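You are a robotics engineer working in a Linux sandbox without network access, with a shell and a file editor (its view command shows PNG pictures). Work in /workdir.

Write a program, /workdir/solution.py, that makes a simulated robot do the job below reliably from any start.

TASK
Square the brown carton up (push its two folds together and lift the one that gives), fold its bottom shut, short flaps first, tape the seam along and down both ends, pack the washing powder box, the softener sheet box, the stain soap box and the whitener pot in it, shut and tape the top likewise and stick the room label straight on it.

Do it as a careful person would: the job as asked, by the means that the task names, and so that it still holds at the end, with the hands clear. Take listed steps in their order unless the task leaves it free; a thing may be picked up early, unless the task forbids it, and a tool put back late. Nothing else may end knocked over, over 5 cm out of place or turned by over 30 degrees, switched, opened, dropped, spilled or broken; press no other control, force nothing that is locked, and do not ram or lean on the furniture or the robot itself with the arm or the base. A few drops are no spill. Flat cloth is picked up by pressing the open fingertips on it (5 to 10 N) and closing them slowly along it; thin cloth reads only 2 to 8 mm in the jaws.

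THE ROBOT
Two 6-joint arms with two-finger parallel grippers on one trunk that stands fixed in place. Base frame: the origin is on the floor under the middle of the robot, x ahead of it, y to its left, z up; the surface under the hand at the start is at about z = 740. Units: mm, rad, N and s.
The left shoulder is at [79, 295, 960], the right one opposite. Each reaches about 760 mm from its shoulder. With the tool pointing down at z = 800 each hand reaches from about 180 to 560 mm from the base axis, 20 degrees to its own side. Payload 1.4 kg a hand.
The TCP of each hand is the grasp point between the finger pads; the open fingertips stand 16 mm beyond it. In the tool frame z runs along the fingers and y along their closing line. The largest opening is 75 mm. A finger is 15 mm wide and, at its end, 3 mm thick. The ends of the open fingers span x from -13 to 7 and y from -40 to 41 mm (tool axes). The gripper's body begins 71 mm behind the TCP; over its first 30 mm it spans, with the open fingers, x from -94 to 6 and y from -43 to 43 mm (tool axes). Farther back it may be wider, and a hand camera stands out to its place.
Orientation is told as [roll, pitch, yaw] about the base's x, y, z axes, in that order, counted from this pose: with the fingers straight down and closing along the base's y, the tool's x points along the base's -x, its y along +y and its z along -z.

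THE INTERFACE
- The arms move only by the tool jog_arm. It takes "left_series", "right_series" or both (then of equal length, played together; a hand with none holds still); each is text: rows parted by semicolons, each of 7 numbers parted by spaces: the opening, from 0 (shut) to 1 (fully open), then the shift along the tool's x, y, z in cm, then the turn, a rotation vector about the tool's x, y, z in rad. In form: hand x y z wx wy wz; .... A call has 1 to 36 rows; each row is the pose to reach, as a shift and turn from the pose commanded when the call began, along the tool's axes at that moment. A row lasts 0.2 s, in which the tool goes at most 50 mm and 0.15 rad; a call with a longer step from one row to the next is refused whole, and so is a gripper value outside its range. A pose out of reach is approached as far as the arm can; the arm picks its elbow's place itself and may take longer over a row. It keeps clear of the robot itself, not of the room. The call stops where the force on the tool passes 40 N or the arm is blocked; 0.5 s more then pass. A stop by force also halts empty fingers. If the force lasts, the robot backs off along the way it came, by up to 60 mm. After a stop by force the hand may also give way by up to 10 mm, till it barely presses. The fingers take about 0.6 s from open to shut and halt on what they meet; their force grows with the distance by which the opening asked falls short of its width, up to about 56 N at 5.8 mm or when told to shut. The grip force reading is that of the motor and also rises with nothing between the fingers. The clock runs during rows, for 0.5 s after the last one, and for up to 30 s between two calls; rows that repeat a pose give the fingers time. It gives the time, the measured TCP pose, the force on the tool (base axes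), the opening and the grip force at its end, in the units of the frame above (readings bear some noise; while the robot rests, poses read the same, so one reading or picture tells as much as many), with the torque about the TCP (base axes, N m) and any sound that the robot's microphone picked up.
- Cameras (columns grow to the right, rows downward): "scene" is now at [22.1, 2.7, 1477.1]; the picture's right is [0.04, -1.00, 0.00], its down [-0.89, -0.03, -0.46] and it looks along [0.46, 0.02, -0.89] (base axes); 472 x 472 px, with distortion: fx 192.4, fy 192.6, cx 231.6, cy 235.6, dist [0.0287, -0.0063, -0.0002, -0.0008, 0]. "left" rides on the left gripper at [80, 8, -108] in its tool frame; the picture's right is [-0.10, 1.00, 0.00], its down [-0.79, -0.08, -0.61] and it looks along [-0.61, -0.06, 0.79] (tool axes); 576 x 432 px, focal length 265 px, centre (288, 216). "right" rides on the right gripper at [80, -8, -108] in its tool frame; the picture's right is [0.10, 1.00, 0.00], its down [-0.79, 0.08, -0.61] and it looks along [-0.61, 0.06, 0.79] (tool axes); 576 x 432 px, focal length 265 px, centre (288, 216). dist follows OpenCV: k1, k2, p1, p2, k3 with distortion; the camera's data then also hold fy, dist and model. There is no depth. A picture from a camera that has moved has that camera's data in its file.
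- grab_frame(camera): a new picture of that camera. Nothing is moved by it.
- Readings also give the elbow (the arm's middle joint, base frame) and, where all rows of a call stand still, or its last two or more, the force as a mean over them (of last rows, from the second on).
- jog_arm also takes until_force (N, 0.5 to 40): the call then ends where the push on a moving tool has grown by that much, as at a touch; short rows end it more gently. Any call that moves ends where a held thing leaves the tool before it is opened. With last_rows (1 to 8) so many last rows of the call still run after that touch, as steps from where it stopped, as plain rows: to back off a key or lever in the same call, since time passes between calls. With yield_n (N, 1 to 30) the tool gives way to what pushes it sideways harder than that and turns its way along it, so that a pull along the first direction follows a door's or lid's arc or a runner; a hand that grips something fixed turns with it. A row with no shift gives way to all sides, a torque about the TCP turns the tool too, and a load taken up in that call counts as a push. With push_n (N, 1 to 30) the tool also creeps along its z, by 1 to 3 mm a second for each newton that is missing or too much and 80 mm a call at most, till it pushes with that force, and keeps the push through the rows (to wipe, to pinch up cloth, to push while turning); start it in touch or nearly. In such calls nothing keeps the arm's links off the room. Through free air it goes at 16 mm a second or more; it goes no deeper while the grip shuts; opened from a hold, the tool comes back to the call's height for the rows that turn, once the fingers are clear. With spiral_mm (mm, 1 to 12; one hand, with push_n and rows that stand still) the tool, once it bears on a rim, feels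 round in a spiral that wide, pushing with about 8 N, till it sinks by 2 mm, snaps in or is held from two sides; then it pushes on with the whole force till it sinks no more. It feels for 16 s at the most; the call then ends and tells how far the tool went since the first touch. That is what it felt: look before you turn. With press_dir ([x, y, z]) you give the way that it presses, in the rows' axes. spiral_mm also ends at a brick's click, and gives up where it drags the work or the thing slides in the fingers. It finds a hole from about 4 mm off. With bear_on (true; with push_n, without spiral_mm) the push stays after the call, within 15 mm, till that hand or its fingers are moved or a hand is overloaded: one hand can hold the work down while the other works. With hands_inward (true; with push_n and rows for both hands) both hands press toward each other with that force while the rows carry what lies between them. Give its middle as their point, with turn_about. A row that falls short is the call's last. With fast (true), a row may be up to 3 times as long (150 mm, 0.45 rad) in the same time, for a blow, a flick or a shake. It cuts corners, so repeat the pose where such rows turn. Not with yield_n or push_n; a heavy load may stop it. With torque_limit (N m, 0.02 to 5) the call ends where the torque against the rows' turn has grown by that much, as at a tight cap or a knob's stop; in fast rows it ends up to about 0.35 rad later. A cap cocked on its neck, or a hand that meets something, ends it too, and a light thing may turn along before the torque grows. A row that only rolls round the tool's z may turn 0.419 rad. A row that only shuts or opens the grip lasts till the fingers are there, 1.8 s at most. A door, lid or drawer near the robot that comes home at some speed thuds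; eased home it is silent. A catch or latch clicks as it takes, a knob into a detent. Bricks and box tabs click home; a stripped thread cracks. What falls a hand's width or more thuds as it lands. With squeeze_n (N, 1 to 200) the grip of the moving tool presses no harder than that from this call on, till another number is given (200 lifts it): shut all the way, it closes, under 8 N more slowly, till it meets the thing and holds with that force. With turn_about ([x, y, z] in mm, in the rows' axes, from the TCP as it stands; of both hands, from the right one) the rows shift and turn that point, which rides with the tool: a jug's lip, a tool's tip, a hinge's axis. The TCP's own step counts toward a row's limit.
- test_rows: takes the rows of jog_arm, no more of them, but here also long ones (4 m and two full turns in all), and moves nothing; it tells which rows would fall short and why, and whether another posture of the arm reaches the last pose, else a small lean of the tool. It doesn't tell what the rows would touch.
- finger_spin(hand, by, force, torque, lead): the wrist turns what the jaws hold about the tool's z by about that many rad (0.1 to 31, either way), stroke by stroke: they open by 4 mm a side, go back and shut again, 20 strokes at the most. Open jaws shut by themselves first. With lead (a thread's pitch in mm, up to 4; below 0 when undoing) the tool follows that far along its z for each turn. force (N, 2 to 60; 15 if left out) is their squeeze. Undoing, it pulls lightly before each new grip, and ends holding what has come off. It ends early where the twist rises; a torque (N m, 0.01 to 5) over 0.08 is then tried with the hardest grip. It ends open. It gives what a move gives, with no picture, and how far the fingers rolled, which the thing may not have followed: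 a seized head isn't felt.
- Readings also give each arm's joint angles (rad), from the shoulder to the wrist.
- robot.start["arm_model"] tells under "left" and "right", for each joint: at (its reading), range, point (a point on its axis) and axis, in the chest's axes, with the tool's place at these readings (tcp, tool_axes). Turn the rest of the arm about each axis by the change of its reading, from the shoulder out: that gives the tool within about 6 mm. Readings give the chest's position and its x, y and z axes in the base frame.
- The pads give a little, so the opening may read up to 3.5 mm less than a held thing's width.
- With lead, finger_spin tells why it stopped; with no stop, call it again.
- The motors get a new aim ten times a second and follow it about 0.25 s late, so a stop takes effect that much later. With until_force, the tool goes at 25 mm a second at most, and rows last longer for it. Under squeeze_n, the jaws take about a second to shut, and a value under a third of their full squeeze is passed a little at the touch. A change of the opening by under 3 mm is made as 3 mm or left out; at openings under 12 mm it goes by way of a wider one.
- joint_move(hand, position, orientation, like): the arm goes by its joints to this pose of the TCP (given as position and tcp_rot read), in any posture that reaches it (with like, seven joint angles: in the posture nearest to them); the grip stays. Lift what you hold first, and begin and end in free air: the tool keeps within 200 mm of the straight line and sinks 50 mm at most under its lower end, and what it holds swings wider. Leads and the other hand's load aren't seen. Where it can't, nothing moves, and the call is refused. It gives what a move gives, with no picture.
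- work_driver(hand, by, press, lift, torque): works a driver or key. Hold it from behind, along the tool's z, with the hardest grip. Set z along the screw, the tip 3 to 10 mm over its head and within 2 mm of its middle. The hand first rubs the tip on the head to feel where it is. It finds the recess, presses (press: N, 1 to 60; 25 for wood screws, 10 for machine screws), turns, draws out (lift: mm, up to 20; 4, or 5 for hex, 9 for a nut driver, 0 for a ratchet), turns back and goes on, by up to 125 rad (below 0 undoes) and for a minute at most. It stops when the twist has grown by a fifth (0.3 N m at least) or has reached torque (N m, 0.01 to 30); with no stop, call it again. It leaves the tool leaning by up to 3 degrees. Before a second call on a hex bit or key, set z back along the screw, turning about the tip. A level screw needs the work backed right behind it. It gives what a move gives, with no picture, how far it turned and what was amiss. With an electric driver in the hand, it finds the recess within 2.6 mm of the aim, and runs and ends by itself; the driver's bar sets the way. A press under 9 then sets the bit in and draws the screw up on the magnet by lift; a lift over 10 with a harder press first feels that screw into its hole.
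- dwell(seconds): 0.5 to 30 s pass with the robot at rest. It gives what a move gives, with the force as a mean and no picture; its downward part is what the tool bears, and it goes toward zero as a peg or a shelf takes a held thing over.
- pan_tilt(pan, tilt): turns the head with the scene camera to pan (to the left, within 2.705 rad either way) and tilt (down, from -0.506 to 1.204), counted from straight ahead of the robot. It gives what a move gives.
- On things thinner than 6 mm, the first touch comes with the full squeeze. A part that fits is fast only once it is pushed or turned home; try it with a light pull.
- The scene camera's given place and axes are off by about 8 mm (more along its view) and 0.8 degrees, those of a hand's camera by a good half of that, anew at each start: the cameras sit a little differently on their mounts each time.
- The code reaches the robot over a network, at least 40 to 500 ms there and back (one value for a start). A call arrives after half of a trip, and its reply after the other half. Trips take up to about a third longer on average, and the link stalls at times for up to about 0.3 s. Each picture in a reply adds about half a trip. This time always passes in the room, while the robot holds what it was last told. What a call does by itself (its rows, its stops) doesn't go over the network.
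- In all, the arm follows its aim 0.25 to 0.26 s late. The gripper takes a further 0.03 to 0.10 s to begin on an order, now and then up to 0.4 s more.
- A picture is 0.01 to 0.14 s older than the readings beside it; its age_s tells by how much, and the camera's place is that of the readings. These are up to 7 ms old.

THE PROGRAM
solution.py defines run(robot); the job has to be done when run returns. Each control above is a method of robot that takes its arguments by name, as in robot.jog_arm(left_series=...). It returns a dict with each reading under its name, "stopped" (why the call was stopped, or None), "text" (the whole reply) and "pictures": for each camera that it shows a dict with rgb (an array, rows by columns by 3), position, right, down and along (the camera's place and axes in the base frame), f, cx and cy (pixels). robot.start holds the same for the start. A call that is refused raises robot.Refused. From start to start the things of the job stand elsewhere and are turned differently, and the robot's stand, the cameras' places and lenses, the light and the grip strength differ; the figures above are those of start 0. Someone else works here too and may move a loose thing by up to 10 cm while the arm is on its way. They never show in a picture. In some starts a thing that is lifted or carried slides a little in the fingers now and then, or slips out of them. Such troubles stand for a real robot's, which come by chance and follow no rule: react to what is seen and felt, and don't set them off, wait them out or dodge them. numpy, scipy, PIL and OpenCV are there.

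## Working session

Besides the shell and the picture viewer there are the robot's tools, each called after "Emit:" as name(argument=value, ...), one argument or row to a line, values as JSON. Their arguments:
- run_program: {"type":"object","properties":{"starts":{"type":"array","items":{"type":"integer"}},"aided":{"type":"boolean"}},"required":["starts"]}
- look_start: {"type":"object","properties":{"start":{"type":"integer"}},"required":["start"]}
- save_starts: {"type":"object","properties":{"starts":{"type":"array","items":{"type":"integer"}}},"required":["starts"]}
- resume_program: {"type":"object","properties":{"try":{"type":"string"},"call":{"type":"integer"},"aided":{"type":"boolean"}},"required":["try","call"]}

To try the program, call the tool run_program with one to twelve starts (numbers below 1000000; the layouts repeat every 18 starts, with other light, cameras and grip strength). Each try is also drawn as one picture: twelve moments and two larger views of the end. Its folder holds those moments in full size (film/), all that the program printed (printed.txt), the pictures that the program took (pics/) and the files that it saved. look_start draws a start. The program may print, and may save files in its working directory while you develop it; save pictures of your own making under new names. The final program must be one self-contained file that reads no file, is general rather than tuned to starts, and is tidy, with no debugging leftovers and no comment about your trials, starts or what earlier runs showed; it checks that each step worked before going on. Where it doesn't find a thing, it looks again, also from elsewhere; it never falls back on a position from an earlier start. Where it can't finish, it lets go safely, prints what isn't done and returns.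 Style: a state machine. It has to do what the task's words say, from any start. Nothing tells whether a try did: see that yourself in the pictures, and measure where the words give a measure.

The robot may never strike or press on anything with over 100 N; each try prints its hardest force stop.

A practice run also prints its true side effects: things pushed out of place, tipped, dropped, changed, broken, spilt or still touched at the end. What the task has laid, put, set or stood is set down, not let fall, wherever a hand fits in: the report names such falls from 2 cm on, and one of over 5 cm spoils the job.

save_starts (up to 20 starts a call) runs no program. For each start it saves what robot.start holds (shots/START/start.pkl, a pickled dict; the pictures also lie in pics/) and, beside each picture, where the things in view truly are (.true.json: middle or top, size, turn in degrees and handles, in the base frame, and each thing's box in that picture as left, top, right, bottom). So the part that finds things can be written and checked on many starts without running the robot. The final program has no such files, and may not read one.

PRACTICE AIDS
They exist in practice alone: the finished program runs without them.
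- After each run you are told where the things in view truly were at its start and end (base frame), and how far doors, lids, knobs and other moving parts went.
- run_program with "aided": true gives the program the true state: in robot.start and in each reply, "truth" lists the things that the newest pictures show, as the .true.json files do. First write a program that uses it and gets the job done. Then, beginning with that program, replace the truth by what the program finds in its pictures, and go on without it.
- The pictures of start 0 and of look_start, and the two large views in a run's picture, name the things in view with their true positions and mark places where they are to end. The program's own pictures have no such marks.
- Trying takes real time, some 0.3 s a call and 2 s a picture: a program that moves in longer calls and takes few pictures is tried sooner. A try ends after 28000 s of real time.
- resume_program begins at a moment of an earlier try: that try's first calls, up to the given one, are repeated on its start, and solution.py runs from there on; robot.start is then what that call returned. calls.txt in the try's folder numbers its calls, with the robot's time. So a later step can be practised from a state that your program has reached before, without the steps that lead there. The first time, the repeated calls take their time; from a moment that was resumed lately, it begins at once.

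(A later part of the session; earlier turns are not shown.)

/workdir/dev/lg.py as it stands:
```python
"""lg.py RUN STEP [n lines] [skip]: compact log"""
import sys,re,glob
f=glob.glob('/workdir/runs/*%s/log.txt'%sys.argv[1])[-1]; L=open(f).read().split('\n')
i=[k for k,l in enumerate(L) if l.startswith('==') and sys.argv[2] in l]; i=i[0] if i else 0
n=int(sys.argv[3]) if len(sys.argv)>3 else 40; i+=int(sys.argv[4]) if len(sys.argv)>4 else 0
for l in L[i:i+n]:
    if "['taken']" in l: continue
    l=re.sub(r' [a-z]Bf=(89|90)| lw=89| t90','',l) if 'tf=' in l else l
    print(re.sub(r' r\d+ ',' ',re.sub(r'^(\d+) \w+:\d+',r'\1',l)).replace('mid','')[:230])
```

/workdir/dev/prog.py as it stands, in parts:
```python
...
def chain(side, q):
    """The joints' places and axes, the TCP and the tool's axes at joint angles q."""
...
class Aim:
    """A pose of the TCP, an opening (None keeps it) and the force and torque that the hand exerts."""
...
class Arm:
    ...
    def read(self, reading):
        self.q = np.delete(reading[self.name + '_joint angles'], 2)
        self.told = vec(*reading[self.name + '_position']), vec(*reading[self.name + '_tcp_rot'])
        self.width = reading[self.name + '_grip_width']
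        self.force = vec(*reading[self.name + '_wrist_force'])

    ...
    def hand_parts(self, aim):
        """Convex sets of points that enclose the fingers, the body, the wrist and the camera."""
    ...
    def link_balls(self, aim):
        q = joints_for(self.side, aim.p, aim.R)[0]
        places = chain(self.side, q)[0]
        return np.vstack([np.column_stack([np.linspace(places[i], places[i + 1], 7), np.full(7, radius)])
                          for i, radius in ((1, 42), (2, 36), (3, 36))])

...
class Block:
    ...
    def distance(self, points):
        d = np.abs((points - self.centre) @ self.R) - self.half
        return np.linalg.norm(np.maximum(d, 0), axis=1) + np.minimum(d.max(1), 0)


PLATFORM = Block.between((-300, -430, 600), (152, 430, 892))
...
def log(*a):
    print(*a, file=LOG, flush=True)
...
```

```bash
cd /workdir && cat src/g_pack.py
```

```text
    # ------------------------------------------------------------ packing

    def look_into_carton(self):
        """Find the open carton as the left hand sees it."""
        rig = self.rig
        rig.travel(self.blocks(), left=rig.looking(self.left, self.carton.at(-30, 0, 50), tool(0, -15, -25), 330))
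        views = [rig.snap('left'), rig.snap('scene')]
        carton, fit = self.see_carton(views, self.carton, (15, 15, 6, 0.01),
                                      grid((-30, 0, 30), (-30, 0, 30), (-10, 0, 10), [0]), [NEAR])
        if not fit.good(0.3):
            raise Trouble('the open carton is not as it should be')
        self.carton = carton
        return views

    def see_good(self, view, good):
        """Where a good lies in a picture: x, y and yaw, or None."""
        def scene(x):
            pose = good.lying(*x)
            return [(view, placed([good.top()], pose.p, pose.R), (PRINTED, good.colour))]

        length, width, height = good.size
        for points in view.patches(good.colour, TABLE + height, 0.06 * length * width)[:3]:
            guess = np.r_[points.mean(0)[:2], 0]
            for step, turns in ((12, range(-90, 90, 15)), (3, (-8, -4, 0, 4, 8))):
                shifts = np.arange(-3, 4) * step
                guess = best_overlap(scene, guess + grid(shifts, shifts, [0] if good.round else turns))
            fit = fit_outlines(scene, guess, (8, 8, 6), (3, 3) if view.from_above else (10, 6, 4, 3))
            if fit.good(0.4, 6):
                return fit.x
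        return None

    def find_good(self, good):
        """Look for a good from above, and if need be with the left hand's camera."""
        rig = self.rig
        self.park('left')
        view = rig.snap('scene')
        for other in GOODS[len(self.packed):]:
            self.places[other] = self.see_good(view, other)
        for x, y in ((380, 330), (560, 300), (420, 120)):
            if self.places[good] is None:
                rig.travel(self.blocks(), left=rig.looking(self.left, vec(x, y, TABLE), tool(0, -22, -30), 400))
                self.places[good] = self.see_good(rig.snap('left'), good)
        if self.places[good] is None:
            raise Trouble(f'the {good.name} is not to be seen')

    def grip_for(self, good, place):
        """The hold across a good that the arm reaches and that leans most nearly as it must in the carton."""
        blocks = self.rig.fixed + [TABLE_TOP, self.carton.bulk()]
        others = []
        for other, spot in self.places.items():
            if other not in (good, *self.packed) and spot is not None:
                pose = other.lying(*spot)
                others.append(Block(pose.p, pose.R, vec(*other.size) / 2))
        tips = good.lying(*place).at(UP * (good.size[2] / 2 - (22 if good.round else 16)))
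        options = []
        for turn, lean, roll in grid(range(0, 360, 20 if good.round else 180), range(-47, 24, 5), (0, -8, 8, -16, 16)):
            Y = rz(place[2] + turn)
            aim = put(tips + Y @ EX * (good.size[0] - good.size[1]) / 5, Y @ tool(roll, lean),
                      min(OPEN, good.size[1] + 22))
            options.append((abs(lean - PACK_LEAN) + 2 * abs(roll) + abs(wrap(place[2] + turn + 20)) / 30, aim))
        options.sort(key=lambda option: option[0])
        for berth in (24, 13):
            for _, aim in options:
                if (self.left.room(aim, blocks) > 4 and self.left.room(aim.shifted(25 * UP), blocks + others) > 4
                        and self.left.room(aim.shifted(70 * UP), blocks + others) > 10
                        and PLATFORM.distance(np.vstack(self.left.hand_parts(aim))).min() > berth):
                    return aim
        raise Trouble(f'the {good.name} is out of reach')

    def pick_good(self):
        """Take the next good from where it lies."""
        rig, good = self.rig, GOODS[len(self.packed)]
        if self.places.get(good) is None:
            self.find_good(good)
        for _ in range(3):
            guess = self.places[good]
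            aim = self.grip_for(good, guess)
            looks = [aim.shifted(rise * UP + aim.R @ vec(back, 0, -25), gap=OPEN)
                     for rise, back in ((70, 22), (85, 10), (100, 0))]
            rig.travel(self.blocks(), left=max(looks, key=lambda look: min(20, self.left.room(look, rig.fixed))))
            place = self.places[good] = self.see_good(rig.snap('left'), good)
            if place is None:
                raise Trouble(f'the {good.name} is not where it was')
            if norm(place[:2] - guess[:2]) < 25 and abs(wrap(place[2] - guess[2], 180)) < 20:
                break
        aim = self.grip_for(good, place)
        rig.move(pace=25, hold=0, left=aim.shifted(35 * UP))
        rig.follow(2, left=[aim.shifted(25 * UP), aim])
        rig.grip(self.left, GOODS_SQUEEZE)
        hand, pose = self.left.now(), good.lying(*place)
        ahead = np.cross(hand.R[:, 1], UP)
        self.good_hold = hold = hand.inverse().carry(Aim(pose.p, frame(np.cross(ahead, hand.R[:, 1]), ahead)))
        hold.p[1] = 0
        self.left.carry(hold.p + good.corners() @ hold.R.T, 1.0, hold.p)
        self.places[good] = None
        self.check_holding(good)
        rig.move(pace=20, left=self.left.aim.shifted(70 * UP))
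        self.check_holding(good)
        return self.stow_good

    def check_holding(self, good):
        if abs(self.left.width - good.size[1] + 1) > 6:
            raise Trouble(f'the {good.name} is not in the hand')

    def stow_good(self):
        """Put the good into the carton: two lie side by side out of the far flap's way, and two on them."""
        rig, good, hold = self.rig, GOODS[len(self.packed)], self.good_hold
        carton, (aside, under) = self.carton, good.seat
        lean = np.clip(np.degrees(np.arcsin(hold.R[0, 2])), -12 - under / 6, -7)

        def over(rise, gap=PINCH, press=0):
            high = ramp(rise + under, 90, 225)
            R = carton.R @ rx(np.sign(aside) * 12) @ tool(0, lean + (-30 - lean) * high)
            foot = carton.at(-14 - 23 * high, aside * (1 - 0.6 * ramp(rise, 45, 100)),
                             under + rise - FLOOR)
            depth = (R @ hold.p)[2] - (self.left.carried @ R.T)[:, 2].min()
            return put(foot + depth * UP, R, gap, -press * UP, hold.p)

        rig.travel(self.blocks(), left=over(225 - under))
        self.check_holding(good)
        rig.move(pace=25, hold=0, left=[over(160 - under), over(100)])
        rig.follow(1, left=[over(70), over(45)])
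        rig.follow(left=[over(22, press=0.5), over(8, press=1), over(0, press=3)], rows=3, pressing=True)
        self.check_holding(good)
        way_out = [over(rise, good.size[1] + 9) for rise in (0, 45, 100, 160 - under, 225 - under)]
        self.left.carry()
        self.packed.append(good)
        rig.move(rows=3, left=replace(self.left.now(), gap=way_out[0].gap))
        rig.move(pace=25, hold=0, left=way_out[1:])
        self.look_into_carton()
        return self.pick_good if len(self.packed) < len(GOODS) else self.shut_top

    def shut_top(self):
        """Take hold of the far flap again."""
        rig, self.pinched_at = self.rig, 10
        rig.settings = dict(squeeze_n=200)
        self.stand_back('left')
        rig.travel([LOW_THINGS] + self.carton.panels(), right=self.flap_pinch(self.carton, 60, 85, 8))
        rig.move(pace=20, hold=0, right=self.flap_pinch(self.carton, 60, 30, 8))
        rig.follow(1, right=[self.flap_pinch(self.carton, 60, 0, 8)])
        self.pinch_flap()
        self.look_into_carton()
        return self.fold_short_top_flaps

    def fold_short_top_flaps(self):
        """The goods leave no room to crease the near flap, which therefore springs back part of the way."""
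        self.fold_near_flap(FOLD_FROM_OUTSIDE + NEAR_HOLDING, [])
        self.fold_far_flap()
        self.leave_short_flaps(58)
        return self.fold_long_top_flaps

    def on_near_flap(self, up, force=0):
        """The left fingers on the near flap, so close to its hinge that they come to bear on the wall."""
        carton = self.carton
        return put(carton.flap_point(NEAR, 28, up, 33), pointing(carton.yaw - 8, 30), CLOSED, -force * UP)

    def fold_long_top_flaps(self):
        """Fold the long flaps one by one. The other hand keeps what is folded down and the carton in its place."""
        rig, along = self.rig, -60
        way = self.on_long_flap('right', LONG_FOLD + ((45, 4, 10), (42, 4, 16)), along)
        rig.travel([LOW_THINGS] + self.carton.panels(), left=self.on_near_flap(95), right=way.pop(0))
        rig.move(pace=25, hold=0, left=self.on_near_flap(42))
        rig.follow(left=[self.on_near_flap(*station) for station in ((24, 2), (10, 6), (-3, 11), (-8, 16))],
                   pressing=True)
        rig.follow(right=way[:-2], left=self.resisting(self.left, way[:-2]), patience=1)
        rig.follow(right=way[-2:], pressing=True)
        rig.move(pace=25, hold=0, left=[self.on_near_flap(5), self.on_near_flap(95)])
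        self.carton = replace(self.carton, upper=(90, 90, 90, 0))
        way = self.on_long_flap('left', LONG_FOLD, along)
        rig.travel([LOW_THINGS] + self.carton.panels(), left=way.pop(0))
        rig.follow(1, left=way, right=self.resisting(self.right, way), patience=1)
        return self.leave_long_flaps(along)
```

```bash
cd /workdir && for s in 4 9 16; do echo "--- $s"; python dev/lg.py 116_start$s fold_long_top_flaps 40 | cut -c1-230; done
```

```text
--- 4
== 459 fold_long_top_flaps clock 811
460 l[334,49,932] e[-2,1,-3] w1 F4 r[303,-91,899] e[-1,1,-3] w2 F5 (401,-18,790) y-21 ltf=59 lw=87 rtf=87
461 l[330,54,873] e[-6,6,-9] w1 F4 (401,-18,790) y-21 ltf=59 lw=87 rtf=87
462 l[328,55,853] e[-8,7,-11] w2 F6 (401,-18,790) y-21 ltf=64 lw=87 rtf=87
  # 463 ["left hand out of reach, approached as far as the arm can: row 2 (row 2: the arm would meet the robot's body; short by 21.0 mm and 0.052 rad)"]
463 l[327,51,846] e[-13,7,-4] w1 F6 (401,-18,790) y-21 ltf=78 lw=87 rtf=87
  # 464 ["left hand out of reach, approached as far as the arm can: row 1 (row 1: the arm would meet the robot's body; short by 30.0 mm and 0.122 rad)"]
464 l[327,49,846] e[-18,7,9] w1 F6 (401,-18,790) y-21 ltf=78 lw=87 rtf=87
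  # 465 ["left hand out of reach, approached as far as the arm can: row 1 (row 1: the arm would meet the robot's body; short by 19.0 mm and 0.07 rad)"]
465 l[327,49,846] e[-23,8,14] w1 F7 (401,-18,790) y-21 ltf=78 lw=87 rtf=87
  # 466 ["left hand out of reach, approached as far as the arm can: row 1 (row 1: the arm would meet the robot's body; short by 17.0 mm and 0.052 rad)"]
466 r[307,-80,900] e[-5,-10,0] w2 F6 l[328,51,845] e[-19,9,-1] w1 F7 (401,-18,790) y-21 ltf=78 lw=87 rtf=87
467 r[310,-75,898] e[-5,-11,-2] w2 F6 l[328,50,846] e[-19,9,-1] w1 F6 (401,-18,790) y-21 ltf=78 lw=87 rtf=87
468 r[316,-60,902] e[-5,-10,1] w2 F7 l[323,41,846] e[-23,1,-1] w2 F5 (401,-18,790) y-21 btf=3 ltf=77 lw=87 rtf=87
469 r[317,-59,900] e[-4,-10,0] w2 F7 l[322,40,846] e[-26,-5,0] w1 F6 (401,-18,790) y-21 btf=4 ltf=77 lw=87 rtf=87
470 r[322,-46,903] e[-3,-8,5] w2 F9 l[325,42,847] e[-26,-8,0] w2 F5 (405,-12,790) y-22 btf=9 ltf=76 lw=87 rtf=87
471 r[322,-38,890] e[-7,-10,-1] w2 F8 l[326,43,847] e[-26,-11,1] w2 F5 (410,-4,790) y-23 btf=8 ltf=75 lw=87 rtf=87
472 r[323,-32,870] e[-12,-17,-14] w2 F9 l[327,45,847] e[-26,-13,2] w2 F4 (415,3,790) y-24 btf=6 ltf=75 lw=87 rtf=87
473 r[325,-31,871] e[-14,-21,-21] w2 F7 l[328,48,847] e[-25,-13,2] w2 F3 (416,5,790) y-24 btf=5 ltf=75 lw=87 rtf=87
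474 r[325,-24,861] e[-20,-25,-26] w2 F9 l[331,53,847] e[-21,-9,2] w2 F4 (420,12,790) y-25 btf=4 ltf=75 lw=87 rtf=87
475 r[328,-22,863] e[-21,-27,-30] w2 F11 l[331,53,846] e[-19,-7,3] w2 F4 (421,14,790) y-25 btf=4 ltf=74 lw=87 rtf=87
  # 476 ["left hand out of reach, approached as far as the arm can: row 2 (row 2: the arm would meet the robot's body; short by 4.0 mm and 0.017 rad)"]
476 r[325,-21,843] e[-28,-36,-40] w2 F10 l[330,53,846] e[-18,-4,3] w2 F4 (422,15,790) y-25 btf=2 ltf=74 lw=87 rtf=87
  # 477 ["left hand out of reach, approached as far as the arm can: row 1 (row 1: the arm would meet the robot's body; short by 11.0 mm and 0.035 rad)"]
477 r[327,-21,842] e[-33,-40,-44] w2 F11 l[331,54,847] e[-15,-1,4] w2 F4 (422,16,790) y-25 btf=2 ltf=74 lw=87 rtf=87
  # 478 ["left hand out of reach, approached as far as the arm can: row 2 (row 2: the arm would meet the robot's body; short by 3.0 mm and 0.017 rad)"]
478 r[334,-17,834] e[-31,-38,-40] w2 F10 l[331,55,847] e[-12,3,4] w2 F4 (427,22,790) y-24 ltf=73 lw=87 rtf=87
479 r[335,-18,834] e[-31,-39,-40] w2 F11 l[330,53,846] e[-11,4,4] w2 F5 (427,22,790) y-24 ltf=73 lw=87 rtf=87
480 r[319,-35,813] e[-43,-48,-61] w2 F5 (427,22,790) y-24 ltf=73 lw=87 rtf=87
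481 r[292,-59,784] e[-69,-70,-90] w2 F3 (427,22,790) y-24 ltf=73 lw=87 rtf=87
TROUBLE something is in the way of a hand

--- 9
== 438 fold_long_top_flaps clock 783
439 l[323,49,931] e[-1,1,-4] w1 F4 r[288,-90,897] e[-3,0,-5] w2 F4 (387,-18,790) y-22 ltf=61 lw=88 rtf=87
440 l[319,53,873] e[-5,4,-9] w1 F4 (387,-18,790) y-22 ltf=61 lw=88 rtf=87
  # 441 ["left hand out of reach, approached as far as the arm can: row 2 (row 2: the arm would meet the robot's body; short by 11.0 mm and 0.035 rad)"]
441 l[317,56,856] e[-7,8,-8] w1 F3 (387,-18,790) y-22 ltf=61 lw=88 rtf=87
  # 442 ["left hand out of reach, approached as far as the arm can: row 1 (row 1: the arm would meet the robot's body; short by 20.0 mm and 0.052 rad)"]
442 l[318,55,857] e[-11,11,7] w1 F3 (387,-18,790) y-22 ltf=61 lw=88 rtf=87
  # 443 ["left hand out of reach, approached as far as the arm can: row 1 (row 1: the arm would meet the robot's body; short by 23.0 mm and 0.07 rad)"]
443 l[316,54,857] e[-16,14,20] w1 F4 (387,-18,790) y-22 ltf=61 lw=88 rtf=87
  # 444 ["left hand out of reach, approached as far as the arm can: row 1 (row 1: the arm would meet the robot's body; short by 18.0 mm and 0.087 rad)"]
444 l[316,54,856] e[-22,18,24] w1 F5 (387,-18,790) y-22 ltf=61 lw=88 rtf=87
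445 r[297,-69,897] e[-2,0,-3] w2 F6 l[315,54,890] e[-20,16,34] w1 F4 (387,-18,790) y-22 ltf=61 lw=88 rtf=87
TROUBLE something is in the way of a hand

--- 16
== 434 fold_long_top_flaps clock 770
435 l[322,38,935] e[0,2,0] w1 F5 r[294,-103,902] e[0,1,0] w2 F6 (385,-21,790) y-19 ltf=58 lw=87 rtf=91
  # 436 ["left hand out of reach, approached as far as the arm can: row 3 (row 3: the arm would meet the robot's body; short by 3.0 mm and 0.0 rad)"]
436 l[319,41,877] e[-3,5,-5] w1 F5 (385,-21,790) y-19 ltf=58 lw=87 rtf=91
  # 437 ["left hand out of reach, approached as far as the arm can: row 1 (row 1: the arm would meet the robot's body; short by 18.0 mm and 0.052 rad)"]
437 l[321,38,881] e[0,2,17] w1 F3 (385,-21,790) y-19 ltf=58 lw=87 rtf=91
  # 438 ["left hand out of reach, approached as far as the arm can: row 1 (row 1: the arm would meet the robot's body; short by 20.0 mm and 0.052 rad)"]
438 l[321,38,881] e[-1,4,31] w1 F3 (385,-21,790) y-19 ltf=58 lw=87 rtf=91
  # 439 ["left hand out of reach, approached as far as the arm can: row 1 (row 1: the arm would meet the robot's body; short by 21.0 mm and 0.07 rad)"]
439 l[321,38,881] e[-1,5,44] w1 F4 (385,-21,790) y-19 ltf=58 lw=87 rtf=91
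  # 440 ["left hand out of reach, approached as far as the arm can: row 1 (row 1: the arm would meet the robot's body; short by 18.0 mm and 0.07 rad)"]
440 l[321,38,881] e[-1,7,49] w1 F3 (385,-21,790) y-19 ltf=58 lw=87 rtf=91
441 r[298,-82,894] e[-4,1,-6] w2 F5 l[316,39,940] e[-6,6,59] w1 F3 (385,-21,790) y-19 ltf=58 lw=87 rtf=91
TROUBLE something is in the way of a hand
```

```bash
cd /workdir && python dev/lg.py 116_start1 tip_over 40 | cut -c1-230; echo; python dev/lg.py 116_start9 tip_over 40 | cut -c1-230
```

```text
== 247 tip_over clock 469
   fit see_carto:1275 [-0.7 -4.9  0.7 -0. ] 99 / 153 (401,-42,864) bBf=90 fBf=90 lBf=92 lw=88 rBf=94
   seen [401. -45. 863.] yaw 2.2 corner 89.4 [90,90,90,90] 
250 l[340,94,927] e[-1,0,-4] w1 F6 r[351,-188,927] e[-1,0,-4] w1 F3 (401,-42,864) bBf=90 fBf=90 lBf=92 lw=88 rBf=94
251 l[336,65,850] e[-5,1,-11] w1 F4 r[339,-156,856] e[-12,2,-5] w1 F4 (401,-42,864) bBf=90 fBf=90 lBf=92 lw=88 rBf=94
252 l[342,44,861] e[0,0,0] w1 F5 r[346,-138,860] e[-4,0,-1] w1 F5 (401,-42,864) bBf=90 fBf=90 lBf=92 lw=88 rBf=94
253 l[344,44,860] e[1,0,-1] w1 F6 r[353,-138,863] e[1,0,1] w1 F5 (401,-42,864) bBf=90 fBf=90 lBf=92 lw=88 rBf=94
254 l[342,32,863] e[0,-2,1] w1 F7 r[344,-126,862] e[-5,2,1] w1 F7 (402,-40,864) bBf=90 fBf=90 lBf=92 lw=88 rBf=94
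255 l[341,32,891] e[-2,-2,1] w1 F7 r[347,-126,886] e[-5,2,-4] w1 F8 (401,-39,881) bBf=90 fBf=90 lBf=92 lw=88 rBf=94
256 l[341,32,922] e[-3,-2,1] w1 F7 r[352,-127,921] e[-1,1,-2] w1 F6 (397,-38,897) bBf=90 fBf=90 lBf=92 lw=88 rBf=94
257 l[343,32,943] e[-2,-2,3] w1 F5 r[350,-127,940] e[-1,1,-3] w1 F6 (387,-38,905) bBf=90 fBf=90 lBf=92 lw=88 rBf=93
258 l[342,32,961] e[-3,-2,2] w1 F6 r[349,-127,960] e[-1,1,-3] w1 F5 (345,-42,898) bBf=90 fBf=90 lBf=92 lw=88 rBf=93
259 l[324,43,958] e[-3,-2,0] w1 F7 r[312,-115,960] e[-6,1,-4] w1 F7 (326,-33,898) bBf=90 fBf=90 lBf=91 lw=88 rBf=93
260 l[297,44,956] e[-2,-1,4] w1 F7 r[290,-114,956] e[-2,2,0] w1 F5 (290,-29,855) bBf=90 fBf=90 lBf=91 lw=88 rBf=93
261 l[310,44,944] e[-2,-2,4] w1 F7 r[302,-114,947] e[-2,2,3] w1 F7 (297,-29,853) bBf=90 fBf=90 lBf=91 lw=88 rBf=93
262 l[342,43,943] e[-3,-3,7] w1 F6 r[336,-114,945] e[0,2,7] w1 F8 (317,-28,858) bBf=90 fBf=90 lBf=91 lw=88 rBf=93
263 l[374,43,934] e[-3,-3,7] w1 F7 r[367,-115,935] e[0,1,7] w1 F8 (335,-26,861) bBf=90 fBf=90 lBf=91 lw=88 rBf=92
264 l[407,43,921] e[0,-3,7] w1 F7 r[399,-115,921] e[2,1,7] w1 F8 (355,-25,861) bBf=90 fBf=90 lBf=91 lw=88 rBf=92
265 l[431,43,897] e[-2,-3,0] w1 F7 r[423,-116,899] e[0,0,3] w1 F8 (366,-23,854) bBf=90 fBf=90 lBf=91 lw=88 rBf=92
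266 l[431,51,904] e[-1,0,-4] w1 F8 r[425,-120,903] e[2,0,-5] w1 F5 (436,-28,792) bBf=90 fBf=90 lBf=91 lw=88 rBf=91
267 l[437,116,916] e[1,0,-2] w1 F5 r[424,-188,914] e[4,-2,-4] w1 F5 (435,-28,790) bBf=90 fBf=90 lBf=91 lw=88 rBf=91
   fit see_carto:1275 [17.3  3.8 -2.7 -0. ] 50 / 98 (435,-27,790) y-5 t90 bBf=90 fBf=90 lw=88
   seen [447.3 -31.2 853.3] yaw -5.7 corner 90.0 [0,0,0,0] 
TROUBLE the carton did not turn over


== 249 tip_over clock 455
   fit see_carto:1275 [ 0.4 -2.1  0.6 -0. ] 92 / 142 (380,-50,864) y-178 t90 bBf=90 fBf=90 lBf=92 lw=88 rBf=94
   seen [381.9 -42.5 863. ] yaw 1.9 corner 89.7 [90,90,90,90] 
252 l[321,97,926] e[-2,0,-5] w0 F3 r[330,-185,928] e[-2,1,-3] w2 F4 (380,-50,864) y-178 t90 bBf=90 fBf=90 lBf=92 lw=88 rBf=94
253 l[318,68,846] e[-5,2,-15] w0 F3 r[322,-153,857] e[-9,2,-4] w2 F3 (380,-50,864) y-178 t90 bBf=90 fBf=90 lBf=92 lw=88 rBf=94
254 l[319,49,847] e[-5,2,-14] w0 F7 r[324,-135,860] e[-6,1,-1] w2 F4 (380,-50,864) y-178 t90 bBf=90 fBf=90 lBf=92 lw=88 rBf=94
255 l[327,47,862] e[0,1,-7] w0 F5 r[335,-135,862] e[2,0,0] w2 F5 (380,-50,864) y-178 t90 bBf=90 fBf=90 lBf=92 lw=88 rBf=94
256 l[324,36,863] e[-1,1,-6] w0 F7 r[326,-126,861] e[-4,-1,0] w2 F8 (381,-48,864) y-179 t90 bBf=90 fBf=90 lBf=92 lw=88 rBf=94
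257 l[325,36,896] e[0,1,-1] w0 F8 r[331,-126,890] e[-1,0,-1] w2 F8 (381,-46,883) y-177 t91 bBf=90 fBf=90 lBf=92 lw=88 rBf=94
258 l[325,36,924] e[0,1,0] w0 F8 r[334,-126,920] e[3,0,-1] w2 F6 (376,-45,898) y-176 t91 bBf=90 fBf=90 lBf=92 lw=88 rBf=94
259 l[325,37,939] e[0,2,-3] w0 F10 r[330,-125,940] e[1,0,-2] w2 F9 (367,-47,906) y-178 t89 bBf=90 fBf=90 lBf=92 lw=88 rBf=94
260 l[325,37,960] e[1,2,-3] w0 F9 r[330,-125,960] e[1,0,-3] w2 F7 (340,-48,907) y-179 t89 bBf=90 fBf=90 lBf=91 lw=88 rBf=94
261 l[326,45,960] e[3,1,-4] w0 F6 r[312,-116,961] e[-3,0,-2] w2 F9 (331,-41,907) y173 t89 bBf=90 fBf=90 lBf=91 lw=88 rBf=94
262 l[292,46,951] e[-2,1,-5] w0 F9 r[287,-116,953] e[-1,0,-2] w2 F8 (300,-40,897) y176 t89 bBf=90 fBf=90 lBf=91 lw=88 rBf=94
263 l[309,45,942] e[-1,1,-5] w0 F7 r[302,-116,941] e[-1,0,-4] w2 F7 (313,-39,887) y178 t90 bBf=90 fBf=90 lBf=91 lw=88 rBf=94
264 l[345,45,941] e[1,0,-3] w0 F7 r[334,-116,938] e[-2,0,-5] w2 F9 (346,-39,885) y179 t91 bBf=90 fBf=90 lBf=91 lw=88 rBf=93
265 l[376,46,933] e[2,1,-3] w0 F7 r[367,-116,933] e[0,1,-4] w2 F8 (372,-40,878) y176 t90 bBf=90 fBf=90 lBf=91 lw=88 rBf=93
266 l[404,45,921] e[1,1,-3] w0 F7 r[396,-116,923] e[0,1,-1] w2 F7 (394,-40,866) y168 t89 bBf=90 fBf=90 lBf=91 lw=88 rBf=93
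267 l[432,45,910] e[1,1,4] w0 F9 r[425,-115,906] e[0,1,0] w2 F9 (416,-38,854) y-86 t92 bBf=90 fBf=90 lBf=91 lw=88 rBf=93
268 l[433,51,908] e[0,0,0] w0 F4 r[426,-120,904] e[3,1,-4] w2 F6 (416,-38,853) y-92 t92 bBf=90 fBf=90 lBf=91 lw=88 rBf=93
269 l[441,117,915] e[5,1,-3] w0 F4 r[427,-188,918] e[7,-2,-1] w2 F4 (416,-38,853) y-92 t92 bBf=90 fBf=90 lBf=91 lw=88 rBf=93
   fit see_carto:1275 [-11.3   1.2   2.1   0. ] 57 / 89 (416,-38,853) y-92 t92 bBf=90 fBf=90 lw=88
   seen [418.7 -33.8 853.3] yaw -0.9 corner 90.0 [0,0,0,0] 
== 271 turn_upright clock 495
273 r[259,-7,996] e[0,-1,-5] w60 F4 (416,-38,853) y-92 t92 bBf=90 fBf=90 lw=88
274 r[327,-8,968] e[-2,-1,-5] w60 F6 (416,-38,853) y-92 t92 bBf=90 fBf=90 lw=88
275 r[334,-2,992] e[5,5,19] w3 F2 (411,-29,859) y-23 t93 lw=88 rtf=-11
276 r[527,-28,914] e[2,-3,-4] w3 F11 (404,-26,817) y-18 t88 lw=88 rtf=-9
277 r[517,-22,883] e[-4,2,0] w3 F9 (399,-21,790) y-17 t90 bBf=90 fBf=90 lw=88
   fit see_carto:1275 [-11.6   4.5  -1.3   0. ] 55 / 70 (399,-21,790) y-17 t90 bBf=90 fBf=90 lw=88 rBf=92
   seen [398.4 -15.5 792. ] yaw -16.3 corner 90.0 [0,0,0,0] 
== 278 bend_near_flap_out clock 515
279 l[337,45,945] e[-2,0,-1] w0 F11 (399,-21,790) y-17 t90 lw=88 rBf=92
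280 l[332,49,891] e[-3,2,-5] w0 F10 (399,-21,790) y-17 t90 lBf=90 lw=88 rBf=92
281 l[312,53,893] e[-1,0,-3] w0 F8 r[517,-22,883] e[0,1,0] w3 F9 (400,-19,790) y-17 t90 lBf=90 lw=88 rBf=92
282 l[296,59,891] e[-1,1,-6] w0 F11 r[518,-22,884] e[1,1,0] w3 F3 (399,-18,790) y-17 ltf=-9 lw=88 rBf=92
283 l[289,60,889] e[8,-2,-4] w0 F11 r[517,-22,883] e[0,1,0] w3 F4 (398,-19,790) y-17 ltf=-15 lw=88 rBf=92
```

```bash
cd /workdir && cat tmp/pre.py; grep -l "robot's body" runs/*/log.txt | wc -l; grep -h -B0 -A1 "robot's body" runs/1[01]*/log.txt | cut -c1-200 | head -60
```

```text
import os,sys; os.environ['DRY']='1'; sys.dont_write_bytecode=True; sys.path.insert(0,'/workdir/dev')
from prog import *
import pickle
st=pickle.load(open('/workdir/shots/0/start.pkl','rb'))
class R_: start=st
job=Job(R_()); r=job.right; l=job.left; rig=job.rig
BOARD=Block(vec(550,-60,740)+ry(40)@vec(40,0,160),ry(40),vec(40,270,170))
def ik(arm,a): return joints_for(arm.side,a.p,a.R)[1]
def clr(arm,a,blocks):
    B=arm.balls(a); return min((b.distance(B[:,:3])-B[:,3]).min() for b in blocks)
25
  # 391 ["left hand out of reach, approached as far as the arm can: row 1 (row 1: the arm would meet the robot's body; short by 3.0 mm and 0.0 rad)"]
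391 fold_near:1324 l[293,60,795] e[-9,2,1] r2 w75 F4 r[502,-24,885] e[-7,4,-4] r1 w3 F15 mid(378,-9,790) y-16 t90 bBf=90 fBf=90 lBf=89 ltf=115 lw=89 rtf=-9
--
  # 504 ["right hand out of reach, approached as far as the arm can: row 1 (row 1: the arm would meet the robot's body; short by 4.0 mm and 0.017 rad)"]
504 roll:1546 G[-49,18,7] b51 roll5 f[58,63,-78] true[-64,-3,-83] mid(362,55,790) y-108 t90 bBf=90 btf=-25 fBf=90 ftf=-11 lBf=89 ltf=92 lw=89 rBf=89 rtf=-58
  # 505 ["right hand out of reach, approached as far as the arm can: row 1 (row 1: the arm would meet the robot's body; short by 17.0 mm and 0.052 rad"]
505 roll:1546 G[-48,17,7] b51 roll5 f[0,0,-9] true[-62,-4,-83] mid(362,55,790) y-108 t90 bBf=90 btf=-25 fBf=90 ftf=-11 lBf=89 ltf=92 lw=89 rBf=89 rtf=-58
  # 506 ["right hand out of reach, approached as far as the arm can: row 1 (row 1: the arm would meet the robot's body; short by 9.0 mm and 0.017 rad)"]
506 roll:1546 G[-47,13,9] b50 roll6 f[-43,-42,37] true[-62,-6,-83] mid(362,55,790) y-108 t90 bBf=90 btf=-26 fBf=90 ftf=-11 lBf=89 ltf=92 lw=89 rBf=89 rtf=-58
  # 507 ["right hand out of reach, approached as far as the arm can: row 1 (row 1: the arm would meet the robot's body; short by 26.0 mm and 0.052 rad"]
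507 roll:1546 G[-46,12,10] b49 roll6 f[-99,-99,97] true[-62,-6,-83] mid(362,55,790) y-108 t90 bBf=90 btf=-26 fBf=90 ftf=-11 lBf=89 ltf=92 lw=89 rBf=89 rtf=-58
  # 508 ["right hand out of reach, approached as far as the arm can: row 1 (row 1: the arm would meet the robot's body; short by 10.0 mm and 0.035 rad"]
508 roll:1546 G[-46,11,9] b49 roll6 f[-127,-127,126] true[-62,-6,-83] mid(362,55,790) y-108 t90 bBf=90 btf=-26 fBf=90 ftf=-11 lBf=89 ltf=92 lw=89 rBf=89 rtf=-58
--
  # 25 ["right hand out of reach, approached as far as the arm can: row 14 (row 14: the arm would meet the robot's body; short by 9.0 mm and 0.122 ra"]
  # 26 ['taken']
--
  # 27 ["right hand out of reach, approached as far as the arm can: row 10 (row 10: the arm would meet the robot's body; short by 8.0 mm and 0.122 ra"]
  # 28 ['taken']
--
  # 36 ["right hand out of reach, approached as far as the arm can: row 1 (row 1: the arm would meet the robot's body; short by 11.0 mm and 0.122 rad"]
  # 37 ['taken']
--
  # 27 ["right hand out of reach, approached as far as the arm can: row 10 (row 10: the arm would meet the robot's body; short by 8.0 mm and 0.122 ra"]
  # 28 ['taken']
--
  # 292 ["left hand out of reach, approached as far as the arm can: row 3 (row 3: the arm would meet the robot's body; short by 5.0 mm and 0.017 rad)"]
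292 pick_good:1815 l[214,290,798] e[-8,2,3] r2 w75 F4 F(417,53,790) L(289,11,790) y-17 t90 bBf=90 fBf=90 lBf=94 ltf=-56 lw=88
  # 293 ["left hand out of reach, approached as far as the arm can: row 1 (row 1: the arm would meet the robot's body; short by 5.0 mm and 0.0 rad)"]
293 pick_good:1816 l[218,290,797] e[-4,2,12] r1 w75 F3 mid(396,-21,790) y-17 t90 bBf=90 fBf=90 lBf=94 ltf=-56 lw=88
  # 294 ["left hand out of reach, approached as far as the arm can: row 1 (row 1: the arm would meet the robot's body; short by 16.0 mm and 0.0 rad)"]
294 pick_good:1816 l[218,290,797] e[-6,3,44] r1 w75 F4 mid(396,-21,790) y-17 t90 bBf=90 fBf=90 lBf=94 ltf=-56 lw=88
--
  # 302 ["left hand out of reach, approached as far as the arm can: row 3 (row 3: the arm would meet the robot's body; short by 5.0 mm and 0.017 rad)"]
302 pick_good:1815 l[214,291,799] e[-8,2,4] r2 w75 F5 F(417,53,790) L(289,11,790) y-17 t90 bBf=90 fBf=90 lBf=94 ltf=-56 lw=88
  # 303 ["left hand out of reach, approached as far as the arm can: row 1 (row 1: the arm would meet the robot's body; short by 4.0 mm and 0.0 rad)"]
303 pick_good:1816 l[220,290,798] e[-2,2,13] r1 w75 F4 mid(396,-21,790) y-17 t90 bBf=90 fBf=90 lBf=94 ltf=-56 lw=88
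  # 304 ["left hand out of reach, approached as far as the arm can: row 1 (row 1: the arm would meet the robot's body; short by 16.0 mm and 0.0 rad)"]
304 pick_good:1816 l[219,291,797] e[-4,3,45] r1 w75 F5 mid(396,-21,790) y-17 t90 bBf=90 fBf=90 lBf=94 ltf=-56 lw=88
--
  # 312 ["left hand out of reach, approached as far as the arm can: row 3 (row 3: the arm would meet the robot's body; short by 5.0 mm and 0.017 rad)"]
312 pick_good:1815 l[213,290,798] e[-9,2,3] r2 w75 F3 F(417,53,790) L(289,11,790) y-17 t90 bBf=90 fBf=90 lBf=94 ltf=-56 lw=88
  # 313 ["left hand out of reach, approached as far as the arm can: row 1 (row 1: the arm would meet the robot's body; short by 4.0 mm and 0.0 rad)"]
313 pick_good:1816 l[219,291,797] e[-3,3,12] r0 w75 F4 mid(396,-21,790) y-17 t90 bBf=90 fBf=90 lBf=94 ltf=-56 lw=88
  # 314 ["left hand out of reach, approached as far as the arm can: row 1 (row 1: the arm would meet the robot's body; short by 16.0 mm and 0.0 rad)"]
314 pick_good:1816 l[219,291,797] e[-5,4,45] r0 w75 F4 mid(396,-21,790) y-17 t90 bBf=90 fBf=90 lBf=94 ltf=-56 lw=88
--
  # 322 ["left hand out of reach, approached as far as the arm can: row 3 (row 3: the arm would meet the robot's body; short by 6.0 mm and 0.017 rad)"]
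322 pick_good:1815 l[216,291,799] e[-6,3,4] r1 w75 F3 mid(396,-21,790) y-17 t90 bBf=90 fBf=90 lBf=94 ltf=-56 lw=88
  # 323 ["left hand out of reach, approached as far as the arm can: row 1 (row 1: the arm would meet the robot's body; short by 4.0 mm and 0.0 rad)"]
323 pick_good:1816 l[218,291,798] e[-4,2,13] r1 w75 F4 mid(396,-21,790) y-17 t90 bBf=90 fBf=90 lBf=94 ltf=-56 lw=88
  # 324 ["left hand out of reach, approached as far as the arm can: row 1 (row 1: the arm would meet the robot's body; short by 16.0 mm and 0.0 rad)"]
324 pick_good:1816 l[218,291,798] e[-7,4,47] r1 w75 F4 mid(396,-21,790) y-17 t90 bBf=90 fBf=90 lBf=94 ltf=-56 lw=88
--
  # 332 ["left hand out of reach, approached as far as the arm can: row 3 (row 3: the arm would meet the robot's body; short by 3.0 mm and 0.0 rad)"]
332 pick_good:1815 l[213,290,796] e[-9,2,1] r2 w75 F4 mid(396,-21,790) y-17 t90 bBf=90 fBf=90 lBf=94 ltf=-56 lw=88
  # 333 ["left hand out of reach, approached as far as the arm can: row 1 (row 1: the arm would meet the robot's body; short by 5.0 mm and 0.0 rad)"]
333 pick_good:1816 l[218,290,796] e[-4,2,11] r1 w75 F4 mid(396,-21,790) y-17 t90 bBf=90 fBf=90 lBf=94 ltf=-56 lw=88
  # 334 ["left hand out of reach, approached as far as the arm can: row 1 (row 1: the arm would meet the robot's body; short by 16.0 mm and 0.0 rad)"]
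334 pick_good:1816 l[218,290,796] e[-6,4,42] r1 w75 F4 mid(396,-21,790) y-17 t90 bBf=90 fBf=90 lBf=94 ltf=-56 lw=88
```

View /workdir/runs/116_start16/film.png

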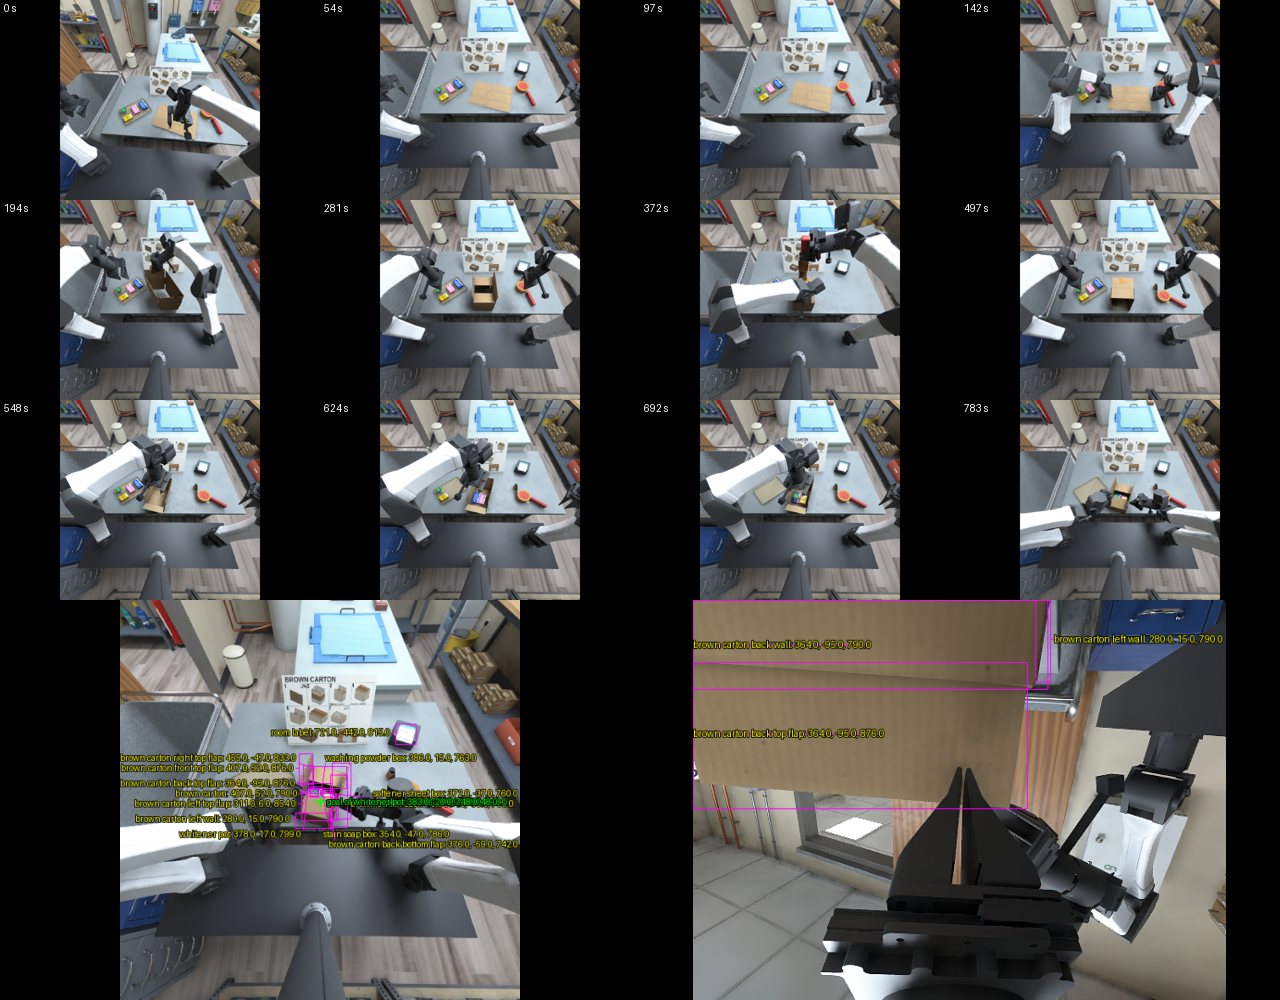

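```bash
cd /workdir && cat dev/dry2.py dev/stubs.py dev/lg.py dev/ed.py | cut -c1-260
```

```text
"""dry2.py start [first step]: geometric dry run; the arms do as told and things are where they are expected"""
import os,sys,pickle,json,glob; os.environ['DRY']='1'; sys.dont_write_bytecode=True; sys.path.insert(0,'/workdir/dev')
import prog; from prog import *
n=sys.argv[1] if len(sys.argv)>1 else '0'
class Fake:
    class Refused(Exception): pass
    def __init__(s): s.start=pickle.load(open(f'/workdir/shots/{n}/start.pkl','rb')); s.t=0
    def __getattr__(s,c):
        def f(**k):
            s.t+=k.get('seconds',.65)+.2*max(k.get(h+'_series','').count(';')+1 for h in ('left','right')); Dev.clock=s.t
            return dict(text='clock',stopped=None,pictures=s.start['pictures'])
        return f
_p=Rig.play
def play(s,steps):
    _p(s,steps)
    for a in s.arms.values(): a.q=joints_for(a.side,a.aim.p,a.aim.R)[0]-a.offset+PLAY*a.way; a.width=a.aim.gap or 2.6
Rig.play=play
rb=Fake(); TR={t['name']:t for f in glob.glob(f'/workdir/shots/{n}/pics/*true.json') for t in json.load(open(f))['things']}
def find_flat(s,v):
    if s.spot is not None: return vec(400,-60,0)
    c=TR.get('brown carton',dict(centre=[470,-60,0],yaw=-90)); a=c['yaw']+90; return np.r_[(vec(*c['centre'])-75*rz(a)[:,1])[:2],a]
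Job.find_flat=find_flat; Job.map_table=lambda s,v:setattr(s.rig,'fixed',[PLATFORM,MAST,Block(vec(550,-60,740)+ry(40)@vec(40,0,160),ry(40),vec(40,270,170))])
prog.fingertips=lambda v:np.zeros((2,2)); prog.best_overlap=lambda s,c:min(c,key=norm)
if os.path.exists('/workdir/dev/stubs.py'): exec(open('/workdir/dev/stubs.py').read())
os.chdir('/tmp'); run(rb)


GUNS={0:(320,-430,-10),1:(457,-474,4),6:(399,-333,8),12:(341,-372,-3),4:(348,-452,10),2:(300,-474,-17),3:(475,-340,17),5:(300,-335,17)}
def find_gun(s): return vec(*GUNS[int(n)]) if s.gun_rest is None else s.gun_rest
Job.find_gun=find_gun
_pl=Rig.play
def play2(s,steps):
    _pl(s,steps)
    if s.right.aim.gap==0 and caller().startswith(('grip_gun','drag_gun','take_gun','tape','lay_','hover','roll','press_on','ease','return_g')): s.right.width=22
Rig.play=play2
_st=Job.steer
def steer(s,place,push=np.zeros(3),tilt=None,rows=2):
    r=_st(s,place,push,tilt,rows)
    if tilt and tilt>=54 and place[0]<-100: s.rig.heard['snap']+=1
    s.laid=r
    return r
Job.steer=steer
View.light=lambda s,p: float(p[:,2].min()>955)

def see_good(s,view,g):
    t=TR.get(g.name); return vec(*t['centre'][:2],wrap(t['yaw']+(90 if g.size[0]==72 else 0),180))
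Job.see_good=see_good; Job.check_holding=lambda s,g:None
Job.see_label=lambda s,v:vec(*TR['room label']['centre'][:2],TR['room label']['yaw']+90)
"""lg.py RUN STEP [n lines] [skip]: compact log"""
import sys,re,glob
f=glob.glob('/workdir/runs/*%s/log.txt'%sys.argv[1])[-1]; L=open(f).read().split('\n')
i=[k for k,l in enumerate(L) if l.startswith('==') and sys.argv[2] in l]; i=i[0] if i else 0
n=int(sys.argv[3]) if len(sys.argv)>3 else 40; i+=int(sys.argv[4]) if len(sys.argv)>4 else 0
for l in L[i:i+n]:
    if "['taken']" in l: continue
    l=re.sub(r' [a-z]Bf=(89|90)| lw=89| t90','',l) if 'tf=' in l else l
    print(re.sub(r' r\d+ ',' ',re.sub(r'^(\d+) \w+:\d+',r'\1',l)).replace('mid','')[:230])
def sub(f,*pairs):
    f='/workdir/src/'+f; s=open(f).read()
    for a,b in pairs:
        assert s.count(a)==1,(f,s.count(a),a)
        s=s.replace(a,b)
    open(f,'w').write(s)
def cut(f,a,b,new):
    f='/workdir/src/'+f; s=open(f).read(); i=s.index(a); j=s.index(b,i) if b else len(s)
    open(f,'w').write(s[:i]+new+s[j:])
```

```bash
cd /workdir && sed -n '/^GOODS/,$p' src/b_see.py; grep -n "^LONG\|^FLAP\|^CARD\|^NEAR" src/b_see.py
```

```text
GOODS = (Good('washing powder box', BLUE, (100, 52, 32), (35, 0)),
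         Good('softener sheet box', PINK, (95, 50, 26), (-33, 0)),
         Good('stain soap box', YELLOW, (72, 46, 26), (-33, 26)),
         Good('whitener pot', GREEN, (51, 51, 40), (34, 32)))


@dataclass
class Carton:
    """The opened carton: x runs along its long walls, z along the tube, and the flaps count from straight."""
    centre: np.ndarray
    R: np.ndarray
    corner: float = 90.0
    upper: tuple = (0, 0, 0, 0)
    lower: tuple = (0, 0, 0, 0)

    @property
    def yaw(self):
        return heading(self.R[:, 1]) - 90

    def at(self, x, y, z):
        return self.centre + self.R @ vec(x, y, z)

    def wall(self, index):
        """The middle of a wall, its outward normal and its half length along it, in the carton's axes."""
        along = vec(sin(self.corner), cos(self.corner), 0)
        sign = 1 if index in (FAR, LEFT) else -1
        if index in (NEAR, FAR):
            return sign * along * LONG / 2, sign * EX, EY * SHORT / 2
        return sign * EY * SHORT / 2, sign * np.cross(UP, along), along * LONG / 2

    def faces(self):
        faces = []
        for index in range(4):
            middle, normal, half = self.wall(index)
            rise = UP * HEIGHT / 2
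            middle = middle + normal * CARD / 2
            faces.append(np.array([middle - half - rise, middle + half - rise, middle + half + rise,
                                   middle - half + rise]))
            for sign, angle in ((1, self.upper[index]), (-1, self.lower[index])):
                hinge = middle + sign * (rise + UP * CARD * sin(angle) * (index in (RIGHT, LEFT)))
                end = hinge + FLAP * (sign * UP * cos(angle) - normal * sin(angle))
                faces.append(np.array([hinge - half, hinge + half, end + half, end - half]))
        return placed(faces, self.centre, self.R)

    def roof(self):
        """The level faces on top, which catch the light."""
        faces = self.faces()
        top = max(face[:, 2].max() for face in faces)
        return [face for face in faces if face[:, 2].min() > top - 28]

    def panels(self):
        blocks = []
        for a, b, _, d in self.faces():
            R = np.column_stack([unit(b - a), unit(d - a), unit(np.cross(b - a, d - a))])
            blocks.append(Block((b + d) / 2, R, vec(norm(b - a) / 2, norm(d - a) / 2, 1)))
        return blocks

    def bulk(self):
        points = (np.vstack(self.faces()) - self.centre) @ self.R
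        low, high = points.min(0), points.max(0)
        return Block(self.centre + self.R @ (low + high) / 2, self.R, (high - low) / 2)

    def flap_point(self, index, inward, up, along=0):
        """A point given from the middle of an upper flap's hinge; along counts to the left or ahead."""
        middle, normal, half = self.wall(index)
        return self.at(*(middle - normal * (inward + CARD / 2) + UP * (HEIGHT / 2 + up) + unit(half) * along))

    def flap_push(self, index, inward, up):
        """The direction that turns an upper flap shut at that point."""
        return self.R @ unit(-self.wall(index)[1] * up - UP * inward)

7:CARD_FACE, PRINTED, PAPER = 'lit card', 'lit, with white print', 'paper'
243:LONG, SHORT, HEIGHT, FLAP, CARD = 220.0, 150.0, 96.0, 75.0, 3.3
244:NEAR, FAR, RIGHT, LEFT = range(4)
```

```bash
cd /workdir && cat > tmp/refused.py <<'E'
exec(open('/workdir/tmp/pre.py').read())
import re,glob
for run in ('116_start16','116_start9','116_start4','115_start9'):
    D=pickle.load(open(f'/workdir/runs/{run}/data.pkl','rb'))
    ref={int(m.group(1)):m.group(2) for m in re.finditer(r'# (\d+) \["(left|right) hand out of reach.*robot\'s body',open(f'/workdir/runs/{run}/log.txt').read())}
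    near=[]
    for n,c,h,qs,q,way,fr,load,w,F,k in D:
        arm=rig.arms[h]
        def cl(q):
            a=Aim(*chain(arm.side,q)[2:],2); P=arm.hand_parts(a); L=arm.link_balls(a)[3:]
            d=[PLATFORM.distance(p).min() for p in P]+[(PLATFORM.distance(L[:,:3])-L[:,3]).min()]
            return int(min(d)),'ffbwcl'[int(np.argmin(d))]
        if ref.get(n)==h: print(run,n,c,h,'sent',cl(qs),'got',cl(q))
        elif cl(qs)[0]<25: near.append((n,c.split(':')[0],h[0],cl(qs)))
    print('  ok:',sorted(near,key=lambda x:x[3])[:8])
E
python tmp/refused.py 2>&1 | cut -c1-330 | awk 'NR<40'
```

```text
116_start16 436 fold_long:1968 left sent (2, 'c') got (2, 'c')
116_start16 437 fold_long:1969 left sent (-5, 'c') got (4, 'c')
116_start16 438 fold_long:1969 left sent (-17, 'c') got (4, 'c')
116_start16 439 fold_long:1969 left sent (-37, 'c') got (4, 'c')
116_start16 440 fold_long:1969 left sent (-53, 'c') got (4, 'c')
  ok: [(441, 'fold_long', 'l', (-42, 'c')), (435, 'fold_long', 'l', (19, 'c')), (188, 'tape_far_', 'l', (23, 'c'))]
116_start9 27 calibrate:1063 right sent (50, 'c') got (34, 'c')
116_start9 441 fold_long:1969 left sent (3, 'c') got (7, 'c')
116_start9 442 fold_long:1969 left sent (-5, 'c') got (8, 'c')
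116_start9 443 fold_long:1969 left sent (-21, 'c') got (8, 'c')
116_start9 444 fold_long:1969 left sent (-32, 'c') got (7, 'c')
  ok: [(445, 'fold_long', 'l', (-24, 'c')), (162, 'grip_gun', 'r', (7, 'c')), (164, 'grip_gun', 'r', (10, 'c')), (165, 'grip_gun', 'r', (10, 'c')), (440, 'fold_long', 'l', (10, 'c')), (161, 'grip_gun', 'r', (17, 'c')), (163, 'grip_gun', 'r', (17, 'c')), (253, 'tip_over', 'l', (17, 'c'))]
116_start4 25 calibrate:1063 right sent (50, 'c') got (37, 'c')
116_start4 463 fold_long:1969 left sent (6, 'c') got (17, 'c')
116_start4 464 fold_long:1969 left sent (-9, 'c') got (17, 'c')
116_start4 465 fold_long:1969 left sent (-24, 'c') got (17, 'c')
116_start4 466 fold_long:1971 left sent (-26, 'c') got (17, 'c')
116_start4 476 fold_long:1971 left sent (-27, 'c') got (23, 'c')
116_start4 477 fold_long:1971 left sent (-32, 'c') got (23, 'c')
116_start4 478 fold_long:1971 left sent (-33, 'c') got (23, 'c')
  ok: [(479, 'fold_long', 'l', (-26, 'c')), (475, 'fold_long', 'l', (-22, 'c')), (469, 'fold_long', 'l', (-18, 'c')), (467, 'fold_long', 'l', (-17, 'c')), (470, 'fold_long', 'l', (-17, 'c')), (468, 'fold_long', 'l', (-16, 'c')), (471, 'fold_long', 'l', (-16, 'c')), (472, 'fold_long', 'l', (-16, 'c'))]
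115_start9 27 calibrate:1026 right sent (50, 'c') got (34, 'c')
115_start9 292 pick_good:1815 left sent (27, 'b') got (26, 'b')
115_start9 293 pick_good:1816 left sent (27, 'b') got (29, 'b')
115_start9 294 pick_good:1816 left sent (28, 'b') got (29, 'b')
115_start9 302 pick_good:1815 left sent (27, 'b') got (26, 'b')
115_start9 303 pick_good:1816 left sent (27, 'b') got (30, 'b')
115_start9 304 pick_good:1816 left sent (27, 'b') got (30, 'b')
115_start9 312 pick_good:1815 left sent (27, 'b') got (26, 'b')
115_start9 313 pick_good:1816 left sent (27, 'b') got (29, 'b')
115_start9 314 pick_good:1816 left sent (27, 'b') got (29, 'b')
115_start9 322 pick_good:1815 left sent (27, 'b') got (27, 'b')
115_start9 323 pick_good:1816 left sent (27, 'b') got (28, 'b')
115_start9 324 pick_good:1816 left sent (28, 'b') got (28, 'b')
115_start9 332 pick_good:1815 left sent (27, 'b') got (26, 'b')
115_start9 333 pick_good:1816 left sent (27, 'b') got (29, 'b')
115_start9 334 pick_good:1816 left sent (28, 'b') got (29, 'b')
115_start9 342 pick_good:1815 left sent (25, 'b') got (25, 'b')
115_start9 343 pick_good:1816 left sent (24, 'b') got (28, 'b')
```

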